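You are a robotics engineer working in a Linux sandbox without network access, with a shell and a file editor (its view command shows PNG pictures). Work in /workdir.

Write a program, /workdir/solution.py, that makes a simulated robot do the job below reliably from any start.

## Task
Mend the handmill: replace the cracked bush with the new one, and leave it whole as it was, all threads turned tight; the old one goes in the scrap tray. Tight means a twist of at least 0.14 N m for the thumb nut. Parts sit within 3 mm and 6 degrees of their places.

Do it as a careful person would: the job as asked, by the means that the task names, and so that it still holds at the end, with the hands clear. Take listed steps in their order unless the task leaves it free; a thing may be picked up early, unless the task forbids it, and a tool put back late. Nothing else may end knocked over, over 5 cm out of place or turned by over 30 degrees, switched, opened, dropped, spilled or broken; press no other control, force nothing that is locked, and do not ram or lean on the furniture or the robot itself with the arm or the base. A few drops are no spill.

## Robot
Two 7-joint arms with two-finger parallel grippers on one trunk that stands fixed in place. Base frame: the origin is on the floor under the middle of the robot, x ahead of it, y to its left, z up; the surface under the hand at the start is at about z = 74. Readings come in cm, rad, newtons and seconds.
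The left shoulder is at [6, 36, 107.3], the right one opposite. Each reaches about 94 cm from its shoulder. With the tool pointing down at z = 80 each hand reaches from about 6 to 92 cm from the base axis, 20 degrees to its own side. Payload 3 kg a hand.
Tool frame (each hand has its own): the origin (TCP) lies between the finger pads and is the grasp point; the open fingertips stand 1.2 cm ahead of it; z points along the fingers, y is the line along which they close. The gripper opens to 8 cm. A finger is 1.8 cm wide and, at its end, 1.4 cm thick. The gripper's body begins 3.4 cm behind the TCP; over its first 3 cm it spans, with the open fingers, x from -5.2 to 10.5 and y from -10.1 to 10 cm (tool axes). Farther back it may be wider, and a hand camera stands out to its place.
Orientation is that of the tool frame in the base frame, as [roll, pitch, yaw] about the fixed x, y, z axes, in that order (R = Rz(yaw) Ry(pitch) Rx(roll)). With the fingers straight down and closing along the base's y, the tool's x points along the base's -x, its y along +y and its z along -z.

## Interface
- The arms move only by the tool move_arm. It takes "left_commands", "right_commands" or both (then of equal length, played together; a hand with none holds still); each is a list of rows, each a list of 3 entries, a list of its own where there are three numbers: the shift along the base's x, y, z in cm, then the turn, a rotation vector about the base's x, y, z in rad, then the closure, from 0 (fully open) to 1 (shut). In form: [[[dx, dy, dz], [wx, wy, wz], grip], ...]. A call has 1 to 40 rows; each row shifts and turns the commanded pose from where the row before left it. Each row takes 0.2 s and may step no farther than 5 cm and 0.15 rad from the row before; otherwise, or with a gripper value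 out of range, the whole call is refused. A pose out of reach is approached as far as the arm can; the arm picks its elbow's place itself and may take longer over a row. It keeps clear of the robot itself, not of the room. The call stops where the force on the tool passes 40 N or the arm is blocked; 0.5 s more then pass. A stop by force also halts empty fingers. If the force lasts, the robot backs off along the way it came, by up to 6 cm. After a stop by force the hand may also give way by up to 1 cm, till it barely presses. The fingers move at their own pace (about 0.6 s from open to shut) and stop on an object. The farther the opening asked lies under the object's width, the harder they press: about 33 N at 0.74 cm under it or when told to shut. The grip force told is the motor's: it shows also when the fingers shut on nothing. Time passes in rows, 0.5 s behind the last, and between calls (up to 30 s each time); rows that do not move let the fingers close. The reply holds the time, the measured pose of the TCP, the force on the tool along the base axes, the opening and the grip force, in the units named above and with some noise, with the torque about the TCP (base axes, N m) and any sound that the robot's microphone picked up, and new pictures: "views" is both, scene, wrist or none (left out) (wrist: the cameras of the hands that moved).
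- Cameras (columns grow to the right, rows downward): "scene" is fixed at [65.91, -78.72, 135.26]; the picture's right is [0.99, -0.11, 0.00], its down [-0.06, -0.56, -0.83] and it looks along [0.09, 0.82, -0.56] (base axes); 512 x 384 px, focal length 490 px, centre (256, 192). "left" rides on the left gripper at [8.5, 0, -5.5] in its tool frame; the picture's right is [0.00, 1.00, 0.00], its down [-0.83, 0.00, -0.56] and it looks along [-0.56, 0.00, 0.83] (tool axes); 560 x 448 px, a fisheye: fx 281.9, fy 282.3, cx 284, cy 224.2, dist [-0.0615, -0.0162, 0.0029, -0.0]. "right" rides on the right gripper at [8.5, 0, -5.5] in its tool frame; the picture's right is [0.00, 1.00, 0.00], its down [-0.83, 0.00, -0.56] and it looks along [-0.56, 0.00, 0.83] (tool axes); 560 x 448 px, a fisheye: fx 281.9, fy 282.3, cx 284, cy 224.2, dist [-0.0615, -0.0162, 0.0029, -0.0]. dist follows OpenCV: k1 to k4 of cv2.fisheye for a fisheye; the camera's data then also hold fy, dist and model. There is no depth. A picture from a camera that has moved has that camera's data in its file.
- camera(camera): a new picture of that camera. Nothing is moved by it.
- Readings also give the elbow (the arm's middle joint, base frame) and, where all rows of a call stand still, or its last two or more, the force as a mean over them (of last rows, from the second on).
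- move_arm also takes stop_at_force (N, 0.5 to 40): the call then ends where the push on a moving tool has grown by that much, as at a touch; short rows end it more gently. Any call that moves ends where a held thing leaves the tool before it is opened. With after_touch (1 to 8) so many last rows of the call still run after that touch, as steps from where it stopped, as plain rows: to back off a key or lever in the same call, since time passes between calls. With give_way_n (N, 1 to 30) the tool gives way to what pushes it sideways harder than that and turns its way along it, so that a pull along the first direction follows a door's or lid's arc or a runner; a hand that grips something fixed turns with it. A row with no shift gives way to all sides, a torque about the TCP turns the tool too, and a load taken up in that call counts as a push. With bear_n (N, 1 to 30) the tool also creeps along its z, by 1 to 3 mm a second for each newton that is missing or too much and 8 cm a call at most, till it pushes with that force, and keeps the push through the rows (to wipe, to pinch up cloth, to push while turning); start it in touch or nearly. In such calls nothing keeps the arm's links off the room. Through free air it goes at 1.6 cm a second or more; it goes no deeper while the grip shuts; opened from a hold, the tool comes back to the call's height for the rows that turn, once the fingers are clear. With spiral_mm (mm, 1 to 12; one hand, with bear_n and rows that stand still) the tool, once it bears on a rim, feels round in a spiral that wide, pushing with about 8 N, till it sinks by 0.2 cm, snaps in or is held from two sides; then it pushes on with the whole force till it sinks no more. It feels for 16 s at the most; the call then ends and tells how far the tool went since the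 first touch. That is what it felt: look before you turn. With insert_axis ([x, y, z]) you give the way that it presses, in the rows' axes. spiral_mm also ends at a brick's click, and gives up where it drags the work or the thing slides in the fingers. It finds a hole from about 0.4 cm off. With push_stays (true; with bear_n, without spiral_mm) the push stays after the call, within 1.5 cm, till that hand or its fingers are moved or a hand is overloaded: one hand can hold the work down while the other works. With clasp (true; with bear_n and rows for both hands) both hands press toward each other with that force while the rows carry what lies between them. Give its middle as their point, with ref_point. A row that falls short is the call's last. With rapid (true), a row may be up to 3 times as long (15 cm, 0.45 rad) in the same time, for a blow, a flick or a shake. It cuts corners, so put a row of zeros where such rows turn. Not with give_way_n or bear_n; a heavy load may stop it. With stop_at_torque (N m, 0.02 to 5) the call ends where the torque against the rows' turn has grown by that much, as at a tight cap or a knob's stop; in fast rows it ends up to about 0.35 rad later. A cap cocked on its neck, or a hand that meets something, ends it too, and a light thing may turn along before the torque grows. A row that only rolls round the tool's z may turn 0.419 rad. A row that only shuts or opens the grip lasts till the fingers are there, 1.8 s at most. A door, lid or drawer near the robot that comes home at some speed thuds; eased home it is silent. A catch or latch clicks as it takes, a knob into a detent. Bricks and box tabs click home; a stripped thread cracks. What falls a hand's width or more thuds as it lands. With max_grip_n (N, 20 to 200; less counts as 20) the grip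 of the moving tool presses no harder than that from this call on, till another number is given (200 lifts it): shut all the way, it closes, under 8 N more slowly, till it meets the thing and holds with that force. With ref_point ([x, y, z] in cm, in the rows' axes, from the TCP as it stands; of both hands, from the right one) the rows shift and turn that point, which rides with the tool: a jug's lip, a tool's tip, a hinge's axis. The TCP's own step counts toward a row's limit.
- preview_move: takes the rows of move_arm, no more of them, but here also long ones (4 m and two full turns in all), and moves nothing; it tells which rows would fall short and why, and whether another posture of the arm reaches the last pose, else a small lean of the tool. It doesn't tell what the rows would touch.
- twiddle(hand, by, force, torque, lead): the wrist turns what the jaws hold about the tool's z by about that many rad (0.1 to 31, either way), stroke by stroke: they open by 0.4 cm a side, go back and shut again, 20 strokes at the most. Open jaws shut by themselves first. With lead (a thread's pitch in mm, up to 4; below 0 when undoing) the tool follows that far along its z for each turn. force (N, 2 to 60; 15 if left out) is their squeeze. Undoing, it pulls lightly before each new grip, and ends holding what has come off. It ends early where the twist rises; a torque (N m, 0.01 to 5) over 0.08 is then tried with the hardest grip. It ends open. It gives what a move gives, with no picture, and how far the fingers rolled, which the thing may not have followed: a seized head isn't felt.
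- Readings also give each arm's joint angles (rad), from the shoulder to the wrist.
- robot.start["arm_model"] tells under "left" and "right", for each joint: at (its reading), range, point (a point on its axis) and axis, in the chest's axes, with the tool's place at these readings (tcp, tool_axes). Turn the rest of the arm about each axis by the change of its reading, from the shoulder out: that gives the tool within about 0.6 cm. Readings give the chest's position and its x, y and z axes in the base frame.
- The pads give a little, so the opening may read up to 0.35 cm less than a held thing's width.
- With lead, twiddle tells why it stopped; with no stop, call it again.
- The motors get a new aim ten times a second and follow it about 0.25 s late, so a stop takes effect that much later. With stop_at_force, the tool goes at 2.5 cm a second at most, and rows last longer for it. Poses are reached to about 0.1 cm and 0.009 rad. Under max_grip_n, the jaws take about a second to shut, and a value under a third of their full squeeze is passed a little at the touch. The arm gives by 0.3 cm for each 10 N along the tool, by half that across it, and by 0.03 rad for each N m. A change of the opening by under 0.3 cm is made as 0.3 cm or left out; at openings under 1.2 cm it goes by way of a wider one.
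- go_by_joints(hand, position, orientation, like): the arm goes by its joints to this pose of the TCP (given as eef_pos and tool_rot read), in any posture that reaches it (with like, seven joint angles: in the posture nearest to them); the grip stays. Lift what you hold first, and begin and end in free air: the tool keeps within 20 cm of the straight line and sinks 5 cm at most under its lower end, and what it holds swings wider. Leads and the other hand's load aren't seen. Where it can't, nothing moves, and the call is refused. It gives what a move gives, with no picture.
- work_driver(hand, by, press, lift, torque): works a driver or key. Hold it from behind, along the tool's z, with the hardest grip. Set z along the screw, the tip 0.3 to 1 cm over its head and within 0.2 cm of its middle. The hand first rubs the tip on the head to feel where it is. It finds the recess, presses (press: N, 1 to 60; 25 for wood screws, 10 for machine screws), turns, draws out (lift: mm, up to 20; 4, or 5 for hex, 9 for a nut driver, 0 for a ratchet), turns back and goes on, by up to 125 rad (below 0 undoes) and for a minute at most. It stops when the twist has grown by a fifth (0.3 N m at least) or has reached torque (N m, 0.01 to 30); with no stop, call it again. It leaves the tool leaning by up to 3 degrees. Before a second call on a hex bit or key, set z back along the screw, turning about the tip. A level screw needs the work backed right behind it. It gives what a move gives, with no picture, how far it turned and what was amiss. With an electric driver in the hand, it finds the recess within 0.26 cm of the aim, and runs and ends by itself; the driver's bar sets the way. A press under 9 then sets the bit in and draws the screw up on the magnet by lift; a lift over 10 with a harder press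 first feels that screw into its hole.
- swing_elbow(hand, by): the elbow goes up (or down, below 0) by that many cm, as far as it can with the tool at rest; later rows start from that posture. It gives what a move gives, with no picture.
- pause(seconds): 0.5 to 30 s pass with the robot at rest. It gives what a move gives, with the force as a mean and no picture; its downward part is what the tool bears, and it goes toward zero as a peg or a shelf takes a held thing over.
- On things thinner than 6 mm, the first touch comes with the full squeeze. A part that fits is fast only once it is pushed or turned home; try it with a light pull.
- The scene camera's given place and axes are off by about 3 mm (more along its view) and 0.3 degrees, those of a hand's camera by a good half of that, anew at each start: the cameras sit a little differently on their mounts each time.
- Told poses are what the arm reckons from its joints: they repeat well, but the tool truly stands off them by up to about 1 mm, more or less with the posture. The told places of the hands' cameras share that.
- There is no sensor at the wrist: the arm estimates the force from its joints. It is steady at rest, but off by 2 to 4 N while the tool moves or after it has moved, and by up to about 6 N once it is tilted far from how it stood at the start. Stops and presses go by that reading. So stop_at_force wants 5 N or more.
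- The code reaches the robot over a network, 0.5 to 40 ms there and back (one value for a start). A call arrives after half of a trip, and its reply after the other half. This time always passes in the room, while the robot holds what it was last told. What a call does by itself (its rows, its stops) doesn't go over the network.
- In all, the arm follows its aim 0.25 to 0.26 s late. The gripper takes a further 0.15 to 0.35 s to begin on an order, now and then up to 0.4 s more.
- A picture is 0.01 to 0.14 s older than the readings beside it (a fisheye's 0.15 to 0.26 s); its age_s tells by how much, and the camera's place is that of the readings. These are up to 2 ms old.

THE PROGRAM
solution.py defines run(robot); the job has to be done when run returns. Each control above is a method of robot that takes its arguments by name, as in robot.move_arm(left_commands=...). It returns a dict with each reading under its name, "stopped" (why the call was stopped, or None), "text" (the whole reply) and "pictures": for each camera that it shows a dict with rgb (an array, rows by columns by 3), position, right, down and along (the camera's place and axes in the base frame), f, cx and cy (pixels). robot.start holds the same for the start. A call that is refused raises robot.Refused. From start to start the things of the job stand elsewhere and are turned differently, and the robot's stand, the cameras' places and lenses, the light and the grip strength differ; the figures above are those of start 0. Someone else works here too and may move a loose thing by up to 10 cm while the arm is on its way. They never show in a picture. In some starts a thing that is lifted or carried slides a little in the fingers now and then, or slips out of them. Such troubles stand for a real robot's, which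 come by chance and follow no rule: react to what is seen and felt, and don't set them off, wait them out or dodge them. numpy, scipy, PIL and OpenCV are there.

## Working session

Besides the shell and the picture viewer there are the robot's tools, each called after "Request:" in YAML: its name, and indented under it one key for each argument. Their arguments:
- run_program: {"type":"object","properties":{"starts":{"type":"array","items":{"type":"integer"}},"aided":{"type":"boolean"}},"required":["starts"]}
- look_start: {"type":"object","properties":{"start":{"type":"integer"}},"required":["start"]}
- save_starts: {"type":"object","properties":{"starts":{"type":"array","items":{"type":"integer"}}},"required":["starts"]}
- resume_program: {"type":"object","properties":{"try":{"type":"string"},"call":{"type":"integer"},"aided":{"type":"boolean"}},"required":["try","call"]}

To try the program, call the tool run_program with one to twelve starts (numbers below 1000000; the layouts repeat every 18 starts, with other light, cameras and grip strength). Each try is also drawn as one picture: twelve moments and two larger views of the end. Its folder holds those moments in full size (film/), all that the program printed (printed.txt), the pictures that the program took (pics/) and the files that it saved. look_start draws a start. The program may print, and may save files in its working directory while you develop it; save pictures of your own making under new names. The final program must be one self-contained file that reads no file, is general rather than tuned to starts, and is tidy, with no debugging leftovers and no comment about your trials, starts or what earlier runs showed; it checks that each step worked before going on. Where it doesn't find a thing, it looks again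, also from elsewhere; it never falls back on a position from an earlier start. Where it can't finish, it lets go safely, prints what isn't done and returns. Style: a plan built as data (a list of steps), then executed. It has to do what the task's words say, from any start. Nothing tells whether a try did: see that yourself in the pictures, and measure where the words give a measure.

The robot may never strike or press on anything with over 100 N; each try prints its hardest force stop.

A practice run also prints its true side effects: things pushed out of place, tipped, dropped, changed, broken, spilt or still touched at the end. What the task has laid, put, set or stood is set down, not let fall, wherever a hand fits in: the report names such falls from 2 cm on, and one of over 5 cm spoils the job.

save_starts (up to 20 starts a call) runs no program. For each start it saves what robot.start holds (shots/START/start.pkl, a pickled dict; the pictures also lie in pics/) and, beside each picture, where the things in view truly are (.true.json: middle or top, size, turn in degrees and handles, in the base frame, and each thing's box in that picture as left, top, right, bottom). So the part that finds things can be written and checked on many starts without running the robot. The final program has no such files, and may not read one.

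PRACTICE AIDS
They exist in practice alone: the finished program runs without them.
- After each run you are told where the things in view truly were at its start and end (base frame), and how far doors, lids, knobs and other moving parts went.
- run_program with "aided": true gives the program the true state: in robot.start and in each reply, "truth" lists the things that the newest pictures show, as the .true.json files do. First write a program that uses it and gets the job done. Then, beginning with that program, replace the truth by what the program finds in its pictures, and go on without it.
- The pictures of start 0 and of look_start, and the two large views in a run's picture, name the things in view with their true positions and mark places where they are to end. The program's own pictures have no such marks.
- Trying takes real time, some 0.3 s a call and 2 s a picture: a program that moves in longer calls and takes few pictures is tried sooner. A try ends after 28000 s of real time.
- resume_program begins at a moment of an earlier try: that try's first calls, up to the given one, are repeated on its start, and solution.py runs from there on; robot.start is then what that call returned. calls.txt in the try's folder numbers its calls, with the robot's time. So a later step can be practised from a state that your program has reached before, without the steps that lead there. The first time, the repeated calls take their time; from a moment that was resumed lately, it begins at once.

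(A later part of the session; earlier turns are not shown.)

```bash
cd /workdir && ls && wc -l src/*.py dev/*.py && cat build.sh && cat src/a_shapes.py src/b_view.py
```

```text
__pycache__
build.sh
dev
pics
runs
shots
solution.py
src
start0
tmp
   229 src/a_shapes.py
   146 src/b_view.py
   113 src/c_find.py
   148 src/d_arm.py
   160 src/e_scene.py
   201 src/f_plan.py
   513 src/g_job.py
    64 dev/base.py
    49 dev/cam.py
    25 dev/e1.py
    32 dev/e2.py
    23 dev/e3.py
    32 dev/e4.py
    56 dev/e5.py
    24 dev/e6.py
    19 dev/e7.py
    47 dev/e8.py
    75 dev/harness.py
    30 dev/lib.py
    22 dev/shapefit.py
    16 dev/sheet.py
  2024 total
#!/bin/bash
# build.sh [dev [scenario files]]
cd /workdir
if [ "$1" = dev ]; then shift; cat src/*.py dev/harness.py "$@" > solution.py; else cat src/*.py > solution.py; fi
python3 -m py_compile solution.py && wc -l solution.py
"""Mends the handmill: swaps its cracked bush for the new one and puts it together again.

Lengths are in cm and angles in degrees. Parts are found by their colours, then measured by
fitting the edges of their shapes to pictures from the hand cameras.
"""
import functools
import itertools
import math
from collections import namedtuple

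import cv2
import numpy as np
from scipy import ndimage
from scipy.spatial.transform import Rotation

TABLE = 74.0
UP = np.array([0.0, 0.0, 1.0])


# ---------------------------------------------------------------- geometry

def unit(v):
    return v / np.maximum(np.linalg.norm(v, axis=-1, keepdims=True), 1e-9)


def wrap(angle):
    return (angle + 180.0) % 360.0 - 180.0


def heading(v):
    return math.degrees(math.atan2(v[1], v[0]))


def towards(angle):
    return np.array([math.cos(math.radians(angle)), math.sin(math.radians(angle)), 0.0])


def angle_between(a, b):
    return math.degrees(math.acos(np.clip(unit(a) @ unit(b), -1.0, 1.0)))


def turn(vector):
    return Rotation.from_rotvec(vector, degrees=True).as_matrix()


def turn_onto(a, b):
    """The shortest turn that takes direction a to direction b."""
    axis = np.cross(a, b)
    return turn(angle_between(a, b) * (unit(axis) if np.linalg.norm(axis) > 1e-6 else np.eye(3)[0]))


def frame(origin=(0, 0, 0), axes=np.eye(3)):
    pose = np.eye(4)
    pose[:3, :3], pose[:3, 3] = axes, origin
    return pose


def inverse(pose):
    return frame(-pose[:3, :3].T @ pose[:3, 3], pose[:3, :3].T)


def apply(pose, points):
    return np.asarray(points, float) @ pose[:3, :3].T + pose[:3, 3]


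def lean(pose):
    """How far a pose's z axis stands off the vertical."""
    return angle_between(pose[:3, 2], UP)


def level_distance(a, b):
    return np.linalg.norm((np.asarray(a) - b)[..., :2], axis=-1)


def grid(reach, step):
    """Level offsets that fill a disc."""
    ticks = np.arange(-round(reach / step), round(reach / step) + 1) * step
    return np.array([(x, y, 0.0) for x in ticks for y in ticks if math.hypot(x, y) <= reach + 1e-6])


# ---------------------------------------------------------------- shapes

class Solid:
    """An upright drum (one half width) or block (two) in the frame of a part."""

    def __init__(self, half, low, high, x=0.0, y=0.0):
        self.round = np.isscalar(half)
        self.half = np.append(np.broadcast_to(half, 2), (high - low) / 2)
        self.middle = np.array([x, y, (low + high) / 2])

    def distance(self, points):
        q = np.abs(points - self.middle)
        if self.round:
            q = np.stack([np.hypot(q[:, 0], q[:, 1]), q[:, 2]], 1) - self.half[1:]
        else:
            q = q - self.half
        return np.linalg.norm(np.maximum(q, 0), axis=1) + np.minimum(q.max(axis=1), 0)

    def hides(self, eye, points, shrink):
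        """Which of the points lie behind this solid as seen from the eye."""
        half, start = self.half - shrink, eye - self.middle
        ray = points - eye + 1e-9
        ends = np.sort([(-half - start) / ray, (half - start) / ray], axis=0)
        enter, leave = ends[0].max(axis=1), ends[1].min(axis=1)
        if self.round:
            a, b = (ray[:, :2] ** 2).sum(axis=1), ray[:, :2] @ start[:2]
            root = np.sqrt(np.maximum(b * b - a * (start[:2] @ start[:2] - half[0] ** 2), 0))
            enter, leave = np.maximum(enter, (-b - root) / a), np.minimum(leave, (-b + root) / a)
        return np.maximum(enter, 0) < np.minimum(leave, 1)

    def lowest(self, pose):
        slope = np.abs(pose[2, :3])
        if self.round:
            slope = np.array([math.hypot(*slope[:2]), 0.0, slope[2]])
        return apply(pose, self.middle)[2] - slope @ self.half

    def skin(self, step=0.6):
        ticks = [np.linspace(-h, h, int(2 * h / step) + 2) for h in self.half]
        q = np.array(list(itertools.product(*ticks)))
        q = q[np.isclose(np.abs(q), self.half).any(axis=1)]
        if self.round:
            radius = np.abs(q[:, :2]).max(axis=1, keepdims=True)
            q[:, :2] = unit(q[:, :2]) * radius
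        return q + self.middle


def ring(radius, z, shade=0, x=0.0):
    """Edge points of a circle: rows of place, direction and shade (1: darker inside, 0: either)."""
    a = np.linspace(0, 2 * math.pi, int(14 + 9 * radius), endpoint=False)
    c, s, zero = np.cos(a), np.sin(a), np.zeros_like(a)
    return np.stack([x + radius * c, radius * s, z + zero, -s, c, zero, shade + zero], 1)


def line(start, end, shade=0):
    start, end = np.array(start, float), np.array(end, float)
    count = int(3 + 2 * np.linalg.norm(end - start))
    return np.array([[*(start + (end - start) * (i + 0.5) / count), *unit(end - start), shade]
                     for i in range(count)])


def rectangle(half_x, half_y, z, shade=0, corner=0.0):
    sides = [((half_x, corner - half_y), (half_x, half_y - corner)),
             ((half_x - corner, half_y), (corner - half_x, half_y))]
    return np.vstack([line((s * a[0], s * a[1], z), (s * b[0], s * b[1], z), shade)
                      for a, b in sides for s in (1, -1)])


class Shape:
    """A part with its origin under its middle: the solids it fills and the edges it shows."""

    def __init__(self, solids, edges=(), flanks=()):
        self.solids, self.flanks = solids, flanks
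        self.fixed_edges = np.vstack(edges) if edges else np.zeros((0, 7))
        self.height = max(s.middle[2] + s.half[2] for s in solids)
        self.middle = solids[0].middle

    def skin(self):
        return np.vstack([s.skin() for s in self.solids] + [self.fixed_edges[:, :3]])

    def lowest(self, pose):
        return min(s.lowest(pose) for s in self.solids)

    def distance(self, points):
        return np.min([s.distance(points) for s in self.solids], axis=0)

    def hides(self, eye, points, shrink=0.0):
        return np.any([s.hides(eye, points, shrink) for s in self.solids], axis=0)

    def edges(self, eye):
        """The edges that face the eye, with the outlines of the round flanks."""
        found = [self.fixed_edges]
        for radius, low, high, x in self.flanks:
            away = eye[:2] - (x, 0)
            spread = math.degrees(math.acos(min(1.0, radius / max(np.linalg.norm(away), 1e-6))))
            for side in (-spread, spread):
                foot = towards(heading(away) + side) * radius + (x, 0, 0)
                found.append(line(foot + low * UP, foot + high * UP))
        found = np.vstack(found)
        return found[~self.hides(eye, found[:, :3], shrink=0.04)]


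PLATEAU = 5.0
NUT_SEAT = 9.9
THREAD_START = 10.7
SPINDLE_TIP = 11.2
PEG_OFFSET = 4.2
TRAY_FLOOR = 0.4

BED = Shape([Solid(9.0, 0, 3.6), Solid(5.9, 3.6, PLATEAU), Solid(0.4, PLATEAU, SPINDLE_TIP)],
            [ring(8.98, 4.37, 1), ring(8.05, 4.73, 1)])
RUNNER = Shape([Solid(5.45, 0, 4.2), Solid((1.12, 4.17), 4.2, 4.8), Solid(1.05, 4.2, 10.9, x=PEG_OFFSET)],
               [ring(5.57, 3.78), ring(3.06, 4.21, 1), ring(0.435, 4.8), rectangle(1.12, 4.17, 4.8)],
               [(1.05, 4.6, 10.2, PEG_OFFSET)])
RUNNER_STONE = Shape(RUNNER.solids[:1], [ring(5.57, 3.78), ring(3.06, 4.21, 1)])
RUNNER_WOOD = Shape(RUNNER.solids[1:])
NUT = Shape([Solid(1.43, 0.74, 2.1), Solid(0.95, 0, 0.74)],
            [ring(1.43, 2.1), ring(1.43, 0.74), ring(0.95, 0), ring(0.395, 2.1), ring(0.395, 0)],
            [(1.43, 0.74, 2.1, 0), (0.95, 0, 0.74, 0)])
BUSH = Shape([Solid(1.243, 0, 3.6)],
             [ring(1.243, 3.6), ring(1.243, 0), ring(0.42, 3.6), ring(0.42, 0)],
             [(1.243, 0, 3.6, 0)])
TRAY = Shape([Solid((5.7, 4.2), 0, TRAY_FLOOR)], [rectangle(5.95, 4.46, 2.15, corner=0.8)])
TRAY_BULK = Shape([Solid((6.0, 4.5), 0, 2.2)])


@functools.lru_cache(maxsize=None)
def hand_shape(gap, whole=True):
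    """The gripper in its tool frame; if not whole, only what its own camera can see of it."""
    solids = [Solid((2.0, 10.4), -10.0, -3.35)]
    for side in (1, -1):
        solids += [Solid((0.9, 0.7), -0.8, 1.2, y=side * (gap / 2 + 0.7)),
                   Solid((1.1, 1.2), -3.4, -0.6, y=side * (gap / 2 + 1.4))]
    if whole:
        solids += [Solid((1.8, 1.8), -10.0, -4.5, x=-3.6), Solid((4.7, 2.8), -11.0, -4.7, x=6.5),
                   Solid(6.5, -28.0, -10.0)]
    return Shape(solids)


# grip: where the fingers take the standing part; seat: its height above the table on the spindle;
# mouth: how far above its foot its bore begins; rests: the leans that it can come to rest in.
Part = namedtuple('Part', 'shape grip width seat mouth rests')
PARTS = {
    'thumb nut': Part(NUT, (0, 0, 1.55), 2.8, THREAD_START, 0.0, (0, 56, 90, 180)),
    'runner': Part(RUNNER, (PEG_OFFSET, 0, 8.2), 2.1, PLATEAU, 3.6, (0, 12, 24)),
    'cracked bush': Part(BUSH, (0, 0, 3.2), 2.4, PLATEAU, 0.0, (0, 90)),
    'new bush': Part(BUSH, (0, 0, 3.2), 2.4, PLATEAU, 0.0, (0, 90)),
}
SHAPES = {'bed': BED, 'tray': TRAY, **{name: part.shape for name, part in PARTS.items()}}


# ---------------------------------------------------------------- pictures

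Thing = namedtuple('Thing', 'shape pose')


class View:
    """A picture and its camera. The mount (a shift and a turn) corrects the camera's told place."""

    def __init__(self, picture, mount=None, hand=None):
        u, _, vt = np.linalg.svd(np.array([picture['right'], picture['down'], picture['along']], float))
        self.told = frame(picture['position'], (u @ vt).T)
        self.mount = np.zeros(6) if mount is None else mount
        self.hand = hand
        self.focal = np.array([picture['f'], picture.get('fy', picture['f'])])
        self.centre = np.array([picture['cx'], picture['cy']])
        self.fisheye = picture['dist'] if picture.get('model') == 'fisheye' else None
        self.rgb = cv2.GaussianBlur(np.asarray(picture['rgb'], np.float32), (0, 0), 0.7)

    @property
    def pose(self):
        return self.told @ frame(self.mount[:3], turn(self.mount[3:]))

    def project(self, points):
        q = apply(inverse(self.pose), points)
        if self.fisheye is None:
            return q[..., :2] / np.maximum(q[..., 2:], 1e-3) * self.focal + self.centre
        angle = np.minimum(np.arctan2(np.linalg.norm(q[..., :2], axis=-1, keepdims=True), q[..., 2:]), 1.5)
        bent = angle * np.polyval([*self.fisheye[::-1], 1.0], angle ** 2)
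        return unit(q[..., :2]) * bent * self.focal + self.centre

    def on_level(self, pixels, height):
        """Where the rays through these pixels meet a level plane."""
        flat = (np.asarray(pixels, float) - self.centre) / self.focal
        if self.fisheye is not None:
            angle = bent = np.linalg.norm(flat, axis=-1, keepdims=True)
            for _ in range(12):
                angle = np.minimum(bent / np.polyval([*self.fisheye[::-1], 1.0], angle ** 2), 1.5)
            flat = unit(flat) * np.tan(angle)
        rays = np.concatenate([flat, np.ones_like(flat[..., :1])], -1) @ self.pose[:3, :3].T
        return self.pose[:3, 3] + rays * (height - self.pose[2, 3]) / np.minimum(rays[..., 2:], -0.05)

    def shows(self, points, things=()):
        """Which points lie in the picture and behind neither the hand nor one of the things."""
        pixels = self.project(points)
        seen = ((pixels > 3) & (pixels < np.array(self.rgb.shape[1::-1]) - 4)).all(axis=1)
        if self.fisheye is not None:
            seen &= np.linalg.norm((pixels - self.centre) / self.focal, axis=1) < 0.96
        for thing in [*things, *([self.hand] if self.hand else [])]:
            local = inverse(thing.pose)
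            seen &= ~thing.shape.hides(apply(local, self.pose[:3, 3]), apply(local, points))
        return seen

    def colours(self, pixels):
        flat = pixels.reshape(-1, 2)
        found = [ndimage.map_coordinates(self.rgb[..., c], flat.T[::-1], order=1, mode='nearest') for c in range(3)]
        return np.stack(found, 1).reshape(*pixels.shape[:-1], 3)


# ---------------------------------------------------------------- fitting shapes to edges

OPPONENT = np.array([[0.45, 0.4, 0.15], [1.3, -1.3, 0.0], [0.0, 0.7, -0.7]]).T


def contrast(inner, outer, shade):
    """How much of an edge there is between two colours; 1 is a plain one."""
    change = (outer - inner) @ OPPONENT / (0.5 * (outer + inner) @ OPPONENT[:, :1] + 25.0) / 0.12
    return np.where(change[..., 0] * shade >= 0, np.linalg.norm(change, axis=-1), 0.0)


def outline(shape, pose, view, others):
    """The shape's edges that a view shows: places in the shape's frame, normals in the picture, shades."""
    edges = shape.edges(apply(inverse(pose), view.pose[:3, 3]))
    edges = edges[view.shows(apply(pose, edges[:, :3]), others)]
    points = apply(pose, edges[:, :3])
    along = unit(view.project(points + 0.05 * edges[:, 3:6] @ pose[:3, :3].T) - view.project(points))
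    return edges[:, :3], np.stack([-along[:, 1], along[:, 0]], 1), edges[:, 6]


def nearest_edges(view, pixels, normals, shades, reach):
    """For each point, how far along its normal the picture's edge lies, and how plain it is."""
    steps = np.arange(-reach - 1.5, reach + 1.6, 0.5)
    aside = np.array([-1.5, 0.0, 1.5])[:, None, None, None] * (normals @ [[0, 1], [-1, 0]])[:, None]
    colours = view.colours(pixels[:, None] + steps[:, None] * normals[:, None] + aside).mean(axis=0)
    level = np.broadcast_to(colours.mean(axis=1, keepdims=True), colours[:, 4:].shape)
    half = (colours[:, 4:] - colours[:, :-4]) / 2
    strength = contrast(level - half, level + half, shades[:, None])
    before, peak, after, steps = strength[:, :-2], strength[:, 1:-1], strength[:, 2:], steps[3:-3]
    merit = ((peak >= before) & (peak > after)) * np.minimum(peak, 1.5) * np.exp(-(steps / reach) ** 2)
    best = np.arange(len(pixels)), merit.argmax(axis=1)
    bend = np.maximum(2 * peak[best] - before[best] - after[best], 1e-6)
    offsets = steps[best[1]] + 0.25 * np.clip((after[best] - before[best]) / bend, -1, 1)
    return offsets, np.minimum(peak[best], 1.0) * (merit[best] > 0)


def nudged(shape, pose, step):
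    """The pose shifted along, and turned about, its own axes through the shape's middle."""
    return pose @ frame(shape.middle + step[:3], turn(step[3:6])) @ frame(-shape.middle)


def fit(shape, pose, views, doubt, others=(), mount_doubt=None, reaches=(6, 4, 3, 2, 2)):
    """Draws a pose onto the edges in the views; returns it with the share of its edges that were met.

    doubt tells how far the three shifts and three turns may be off. With mount_doubt, the mount
    that the views share is fitted too.
    """
    mount = views[0].mount
    doubt = np.concatenate([doubt, np.zeros(6) if mount_doubt is None else mount_doubt])
    free = np.flatnonzero(doubt)
    state = np.concatenate([np.zeros(6), mount])

    def pixels(trial, seen):
        mount[:] = trial[6:]
        moved = nudged(shape, pose, trial)
        return [view.project(apply(moved, points)) for view, (points, _, _) in zip(views, seen)]

    for reach in reaches:
        seen = [outline(shape, nudged(shape, pose, state), view, others) for view in views]
        normals = np.vstack([s[1] for s in seen])
        if len(normals) < 15:
            return pose, 0.0
        now = pixels(state, seen)
        offsets, plain = np.hstack([nearest_edges(view, at, *s[1:], reach) for view, at, s in zip(views, now, seen)])
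        slopes = np.stack([((np.vstack(pixels(state + 0.01 * np.eye(12)[i], seen)) - np.vstack(now)) * normals)
                           .sum(axis=1) / 0.01 for i in free], 1)
        step = np.zeros(len(free))
        for _ in range(6):
            weights = 0.5 * plain ** 2 / (1 + ((offsets - slopes @ step) / (0.25 * reach)) ** 2) ** 2
            step = np.linalg.solve(slopes.T @ (weights[:, None] * slopes) + np.diag(doubt[free] ** -2.0),
                                   slopes.T @ (weights * offsets) - state[free] / doubt[free] ** 2)
        state[free] += step
        mount[:] = state[6:]
    met = plain * np.exp(-(offsets - slopes @ step) ** 2 / 2)
    return nudged(shape, pose, state), float(met.mean())


def scan(shape, pose, views, shifts, others=(), width=1.5):
    """For each shift of the pose, how plain the edges are that the shape's outline would lie on."""
    total, count = np.zeros(len(shifts)), 0
    for view in views:
        points, normals, shades = outline(shape, pose, view, others)
        pixels = view.project(apply(pose, points) + shifts[:, None])
        strength = contrast(view.colours(pixels - width * normals), view.colours(pixels + width * normals), shades)
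        total, count = total + np.minimum(strength / 1.5, 1.0).sum(axis=1), count + len(points)
    return total / max(count, 15)
```

```bash
cd /workdir && cat src/c_find.py src/d_arm.py
```

```text
# ---------------------------------------------------------------- finding things by colour

CELL = 0.5
CELLS = np.stack(np.meshgrid(np.arange(20, 130, CELL), np.arange(-75, 75, CELL), [TABLE], indexing='ij'), -1)[:, :, 0]


def cell_of(point):
    index = np.round((np.asarray(point)[..., :2] - CELLS[0, 0, :2]) / CELL).astype(int)
    return tuple(np.moveaxis(np.clip(index, 0, np.array(CELLS.shape[:2]) - 1), -1, 0))


def distances(mask):
    """For each cell, how far it is to the nearest marked one."""
    return ndimage.distance_transform_edt(~mask) * CELL if mask.any() else np.full(mask.shape, 999.0)


def solid_part(mask, radius):
    """The mask without its specks and thin strips."""
    return distances(distances(~mask) > radius) <= radius


def largest(mask):
    labels, count = ndimage.label(mask)
    return labels == 1 + np.argmax(np.bincount(labels.ravel())[1:]) if count else mask


def disc_sum(values, radius):
    disc = cv2.getStructuringElement(cv2.MORPH_ELLIPSE, (2 * int(radius / CELL) + 1,) * 2)
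    return cv2.filter2D(values.astype(float), -1, disc.astype(float))


def peaks(values, least, apart, most):
    top = (values == ndimage.maximum_filter(values, int(apart / CELL))) & (values > least)
    return sorted(map(tuple, np.argwhere(top)), key=lambda cell: -values[cell])[:most]


def tones(colours):
    """Brightness, redness and yellowness, as logarithms."""
    red, green, blue = np.moveaxis(np.log(colours + 8.0), -1, 0)
    return np.stack([red, red - green, green - blue], -1)


class Chart:
    """A view laid out over the table's cells, its tones taken against those of the table."""

    def __init__(self, view, height, things=()):
        self.view, self.points = view, CELLS + np.multiply.outer(height, UP)
        flat = self.points.reshape(-1, 3)
        self.seen = view.shows(flat).reshape(CELLS.shape[:2])
        self.open = distances(~view.shows(flat, things).reshape(CELLS.shape[:2])) > 0.8
        found = tones(view.colours(view.project(self.points)))
        middle = self.open & (np.abs(CELLS[..., 0] - 65) < 25) & (np.abs(CELLS[..., 1]) < 40)
        self.table_tone = np.median(found[middle] if middle.any() else found.reshape(-1, 3), axis=0)
        self.bright, self.red, self.yellow = np.moveaxis(found - self.table_tone, -1, 0)
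        bright, red, yellow = (ndimage.gaussian_filter(t, 1.0) for t in (self.bright, self.red, self.yellow))
        self.bare = largest(solid_part(self.seen & (bright > -1.0) & (np.abs(red) < 0.07) & (yellow > -0.25), 1.5))


def table_top(charts):
    """The cells within the outline of the table."""
    bare = np.any([chart.bare for chart in charts], axis=0)
    top = np.zeros(bare.shape, np.uint8)
    if bare.any():
        cv2.fillConvexPoly(top, cv2.convexHull(np.argwhere(bare)[:, ::-1].astype(np.int32)), 1)
    return top > 0


def clutter(charts, table):
    """The cells under and behind large things that are no part of the job."""
    bare = np.any([chart.bare for chart in charts], axis=0)
    return solid_part(np.any([chart.open for chart in charts], axis=0) & ~bare & table, 2.5)


def dark_rounds(charts, allowed):
    """Places of discs as wide as the bed stone that are darker than the bare table around them."""
    merit = 0.0
    for chart in charts:
        bare, light, seen = (disc_sum(values, 15.0) - disc_sum(values, 10.0)
                             for values in (chart.bare, chart.bare * chart.bright, chart.seen))
        dark = disc_sum(chart.seen * chart.bright, 8.5) / disc_sum(np.ones(allowed.shape), 8.5)
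        merit = merit + np.clip(light / np.maximum(bare, 1) - dark, 0, 1) * (bare / np.maximum(seen, 300)) ** 2
    return [CELLS[cell] for cell in peaks(merit * allowed / len(charts), 0.1, 15, 3)]


def red_patch(chart, allowed):
    """The pose of the largest red patch, or None."""
    patch = largest(chart.seen & allowed & (chart.red > 0.4))
    if patch.sum() * CELL ** 2 < 40:
        return None
    corners = cv2.boxPoints(cv2.minAreaRect(CELLS[patch][:, :2].astype(np.float32)))
    long_side = max(corners[1] - corners[0], corners[2] - corners[1], key=np.linalg.norm)
    return frame([*corners.mean(axis=0), TABLE], turn(heading(long_side) * UP))


def warm_spots(chart, usable, in_tray):
    """A map of small spots of wood or brass: redder than table and stone, less red than the tray."""
    red = np.where(in_tray, np.median(chart.red[in_tray]) - chart.red - 0.2, chart.red) if in_tray.any() else chart.red
    red = np.where(usable, np.clip(red, -0.03, 0.25), 0.0)
    around = cv2.medianBlur((red * 500 + 100).astype(np.uint8), 27) / 500 - 0.2
    return ndimage.gaussian_filter(np.where(usable, red - around, 0.0), 1.5)


def best_fit(shape, guesses, views, shifts, doubt, others, keep=3, reaches=(5, 3, 2, 2)):
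    """Scans each guess over the shifts and fits the likeliest ones; returns the best pose and its share."""
    scanned = []
    for guess in guesses:
        merits = scan(shape, guess, views, shifts, others)
        scanned.append((merits.max(), frame(shifts[merits.argmax()]) @ guess))
    scanned.sort(key=lambda found: -found[0])
    fits = [fit(shape, pose, views, doubt, others, reaches=reaches) for _, pose in scanned[:keep]]
    return max(fits, key=lambda found: found[1])


# ---------------------------------------------------------------- the arms

class Trouble(Exception):
    """A step didn't go as planned; it may work when it is begun again."""


def down(yaw, tilt=0.0):
    """Tool axes with the fingers down and the camera behind them as seen along yaw; tilt lowers the camera."""
    return turn(yaw * UP) @ turn([0, -tilt, 0]) @ np.diag([-1.0, 1.0, -1.0])


def raised(pose, height):
    return frame(height * UP) @ pose


class Arm:
    """One arm: its readings, the pose it is told to hold, and what it can reach."""

    WRIST_BEHIND, WRIST_ASIDE, WRIST_RADIUS, LENGTH = 20.7, 8.8, 6.2, 71.9

    def __init__(self, robot, side):
        self.robot, self.side = robot, side
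        self.sign = 1 if side == 'left' else -1
        self.shoulder = np.array([6.0, 36.0 * self.sign, 107.3])
        self.home = frame([40, 44 * self.sign, 108], down(0))
        self.reply = robot.start
        self.aim, self.opening = self.pose, 8.0
        self.mount, self.calibrated = np.zeros(6), False

    def reading(self, name):
        return np.array(self.reply[f'{self.side}_{name}'], float)

    @property
    def pose(self):
        return frame(self.reading('eef_pos'), Rotation.from_euler('xyz', self.reading('tool_rot')).as_matrix())

    @property
    def gap(self):
        return float(self.reading('finger_gap'))

    def outward(self, tool):
        return heading(tool[:3, 3] - self.shoulder)

    def twist(self, tool):
        """The tool's yaw as an angle from the middle of the last joint's range."""
        return wrap(heading(tool[:3, 1]) - 90 - self.outward(tool) + 45 * self.sign)

    def wrist(self, tool):
        along = tool[:3, 2]
        behind = tool[:3, 3] - self.WRIST_BEHIND * along
        back = self.shoulder - behind
        return behind + self.WRIST_ASIDE * unit(back - (back @ along) * along)

    def reaches(self, tool, spare=0.8):
        stretch = np.linalg.norm(self.wrist(tool) - self.shoulder)
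        return 28 < stretch < self.LENGTH - spare and abs(self.twist(tool)) < 152

    def clearance(self, tool, gap, cloud, load=None):
        """The least distance of hand, wrist, forearm and load from the table and the cloud's points."""
        hand, wrist = hand_shape(round(gap, 1)), self.wrist(tool)
        least = min(hand.lowest(tool), wrist[2] - self.WRIST_RADIUS) - TABLE
        forearm = unit(self.shoulder - wrist)
        beside = cloud - wrist
        beside -= np.clip(beside @ forearm, 0, 35)[:, None] * forearm
        least = min(least, np.linalg.norm(beside, axis=1).min(initial=99) - self.WRIST_RADIUS)
        near = apply(inverse(tool), cloud)
        near = near[np.abs(near[:, :2]).max(axis=1) < 16]
        if len(near):
            least = min(least, hand.distance(near).min())
        if load:
            least = min(least, load.shape.lowest(tool @ load.pose) - TABLE,
                        load.shape.distance(apply(inverse(load.pose), near)).min(initial=99))
        return least

    def between(self, start, end, share):
        """A pose on the way from start to end; the hand turns the way its last joint allows."""
        yaws = [self.twist(tool) + self.outward(tool) - 45 * self.sign for tool in (start, end)]
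        first, last = (turn(-yaw * UP) @ tool[:3, :3] for yaw, tool in zip(yaws, (start, end)))
        slant = turn(share * Rotation.from_matrix(last @ first.T).as_rotvec(degrees=True)) @ first
        place = start[:3, 3] + share * (end[:3, 3] - start[:3, 3])
        return frame(place, turn((yaws[0] + share * (yaws[1] - yaws[0])) * UP) @ slant)

    def way(self, start, end, step=4.0, swing=7.5):
        """Poses from start to end, at most a step and a swing apart."""
        turned = sum(np.degrees(Rotation.from_matrix(a[:3, :3] @ b[:3, :3].T).magnitude()) for a, b in
                     itertools.pairwise(self.between(start, end, share) for share in np.linspace(0, 1, 5)))
        count = max(1, math.ceil(max(np.linalg.norm(end[:3, 3] - start[:3, 3]) / step, turned / swing)))
        return [self.between(start, end, (i + 1) / count) for i in range(count)]

    def rows(self, poses, openings):
        """The rows that lead through the poses, and the pose that the arm is told after them."""
        rows, aim = [], self.aim
        for pose, opening in zip(poses, openings):
            shift = np.round(pose[:3, 3] - aim[:3, 3], 2)
            swing = np.round(Rotation.from_matrix(pose[:3, :3] @ aim[:3, :3].T).as_rotvec(), 3)
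            rows.append([shift.tolist(), swing.tolist(), round(1 - opening / 8, 3)])
            aim = frame(aim[:3, 3] + shift, turn(np.degrees(swing)) @ aim[:3, :3])
        return rows, aim

    def follow(self, poses, openings=None, **options):
        """Moves through the poses; returns why the move was stopped, or None."""
        openings = openings or [self.opening] * len(poses)
        for first in range(0, len(poses), 40):
            rows, aim = self.rows(poses[first:first + 40], openings[first:first + 40])
            self.reply = self.robot.move_arm(**{f'{self.side}_commands': rows}, **options)
            self.opening = openings[first + len(rows) - 1]
            short = 'out of reach' in self.reply['text'] or np.linalg.norm((self.pose - aim)[:3, 3]) > 1.5
            stopped = self.reply['stopped'] or ('the arm fell short' if short else None)
            self.aim = self.pose if stopped else aim
            if stopped:
                return stopped
        return None

    def go(self, pose, step=4.0, swing=7.5, **options):
        return self.follow(self.way(self.aim, pose, step, swing), **options)

    def feel(self, height, force=7.0, step=0.25):
        """Moves straight up or down by this much; returns whether something was touched."""
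        return bool(self.go(raised(self.aim, height), step, stop_at_force=force))

    def settle(self, pose):
        """Corrects the aim until the readings show the tool at the pose."""
        for _ in range(4):
            now = self.pose
            shift, swing = pose[:3, 3] - now[:3, 3], pose[:3, :3] @ now[:3, :3].T
            if np.linalg.norm(shift) < 0.05 and np.degrees(Rotation.from_matrix(swing).magnitude()) < 0.5:
                return
            self.go(frame(self.aim[:3, 3] + shift, swing @ self.aim[:3, :3]), step=1.0)

    def set_fingers(self, opening):
        self.follow([self.aim], [opening])

    def previews_well(self, poses):
        """Whether the arm could go through all these poses from where it stands."""
        stops = [pose for start, end in itertools.pairwise([self.aim, *poses]) for pose in self.way(start, end, 30, 40)]
        rows, _ = self.rows(stops, [self.opening] * len(stops))
        try:
            return 'every row is in reach' in self.robot.preview_move(**{f'{self.side}_commands': rows[:40]})['text']
        except self.robot.Refused:
            return False

    def look(self):
        """Lets the hand come to rest and takes a picture with its camera."""
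        self.follow([self.aim] * 2, views='wrist')
        picture = self.reply['pictures'].get(self.side) or self.robot.camera(camera=self.side)['pictures'][self.side]
        return View(picture, self.mount, Thing(hand_shape(round(self.gap, 1), False), self.pose))
```

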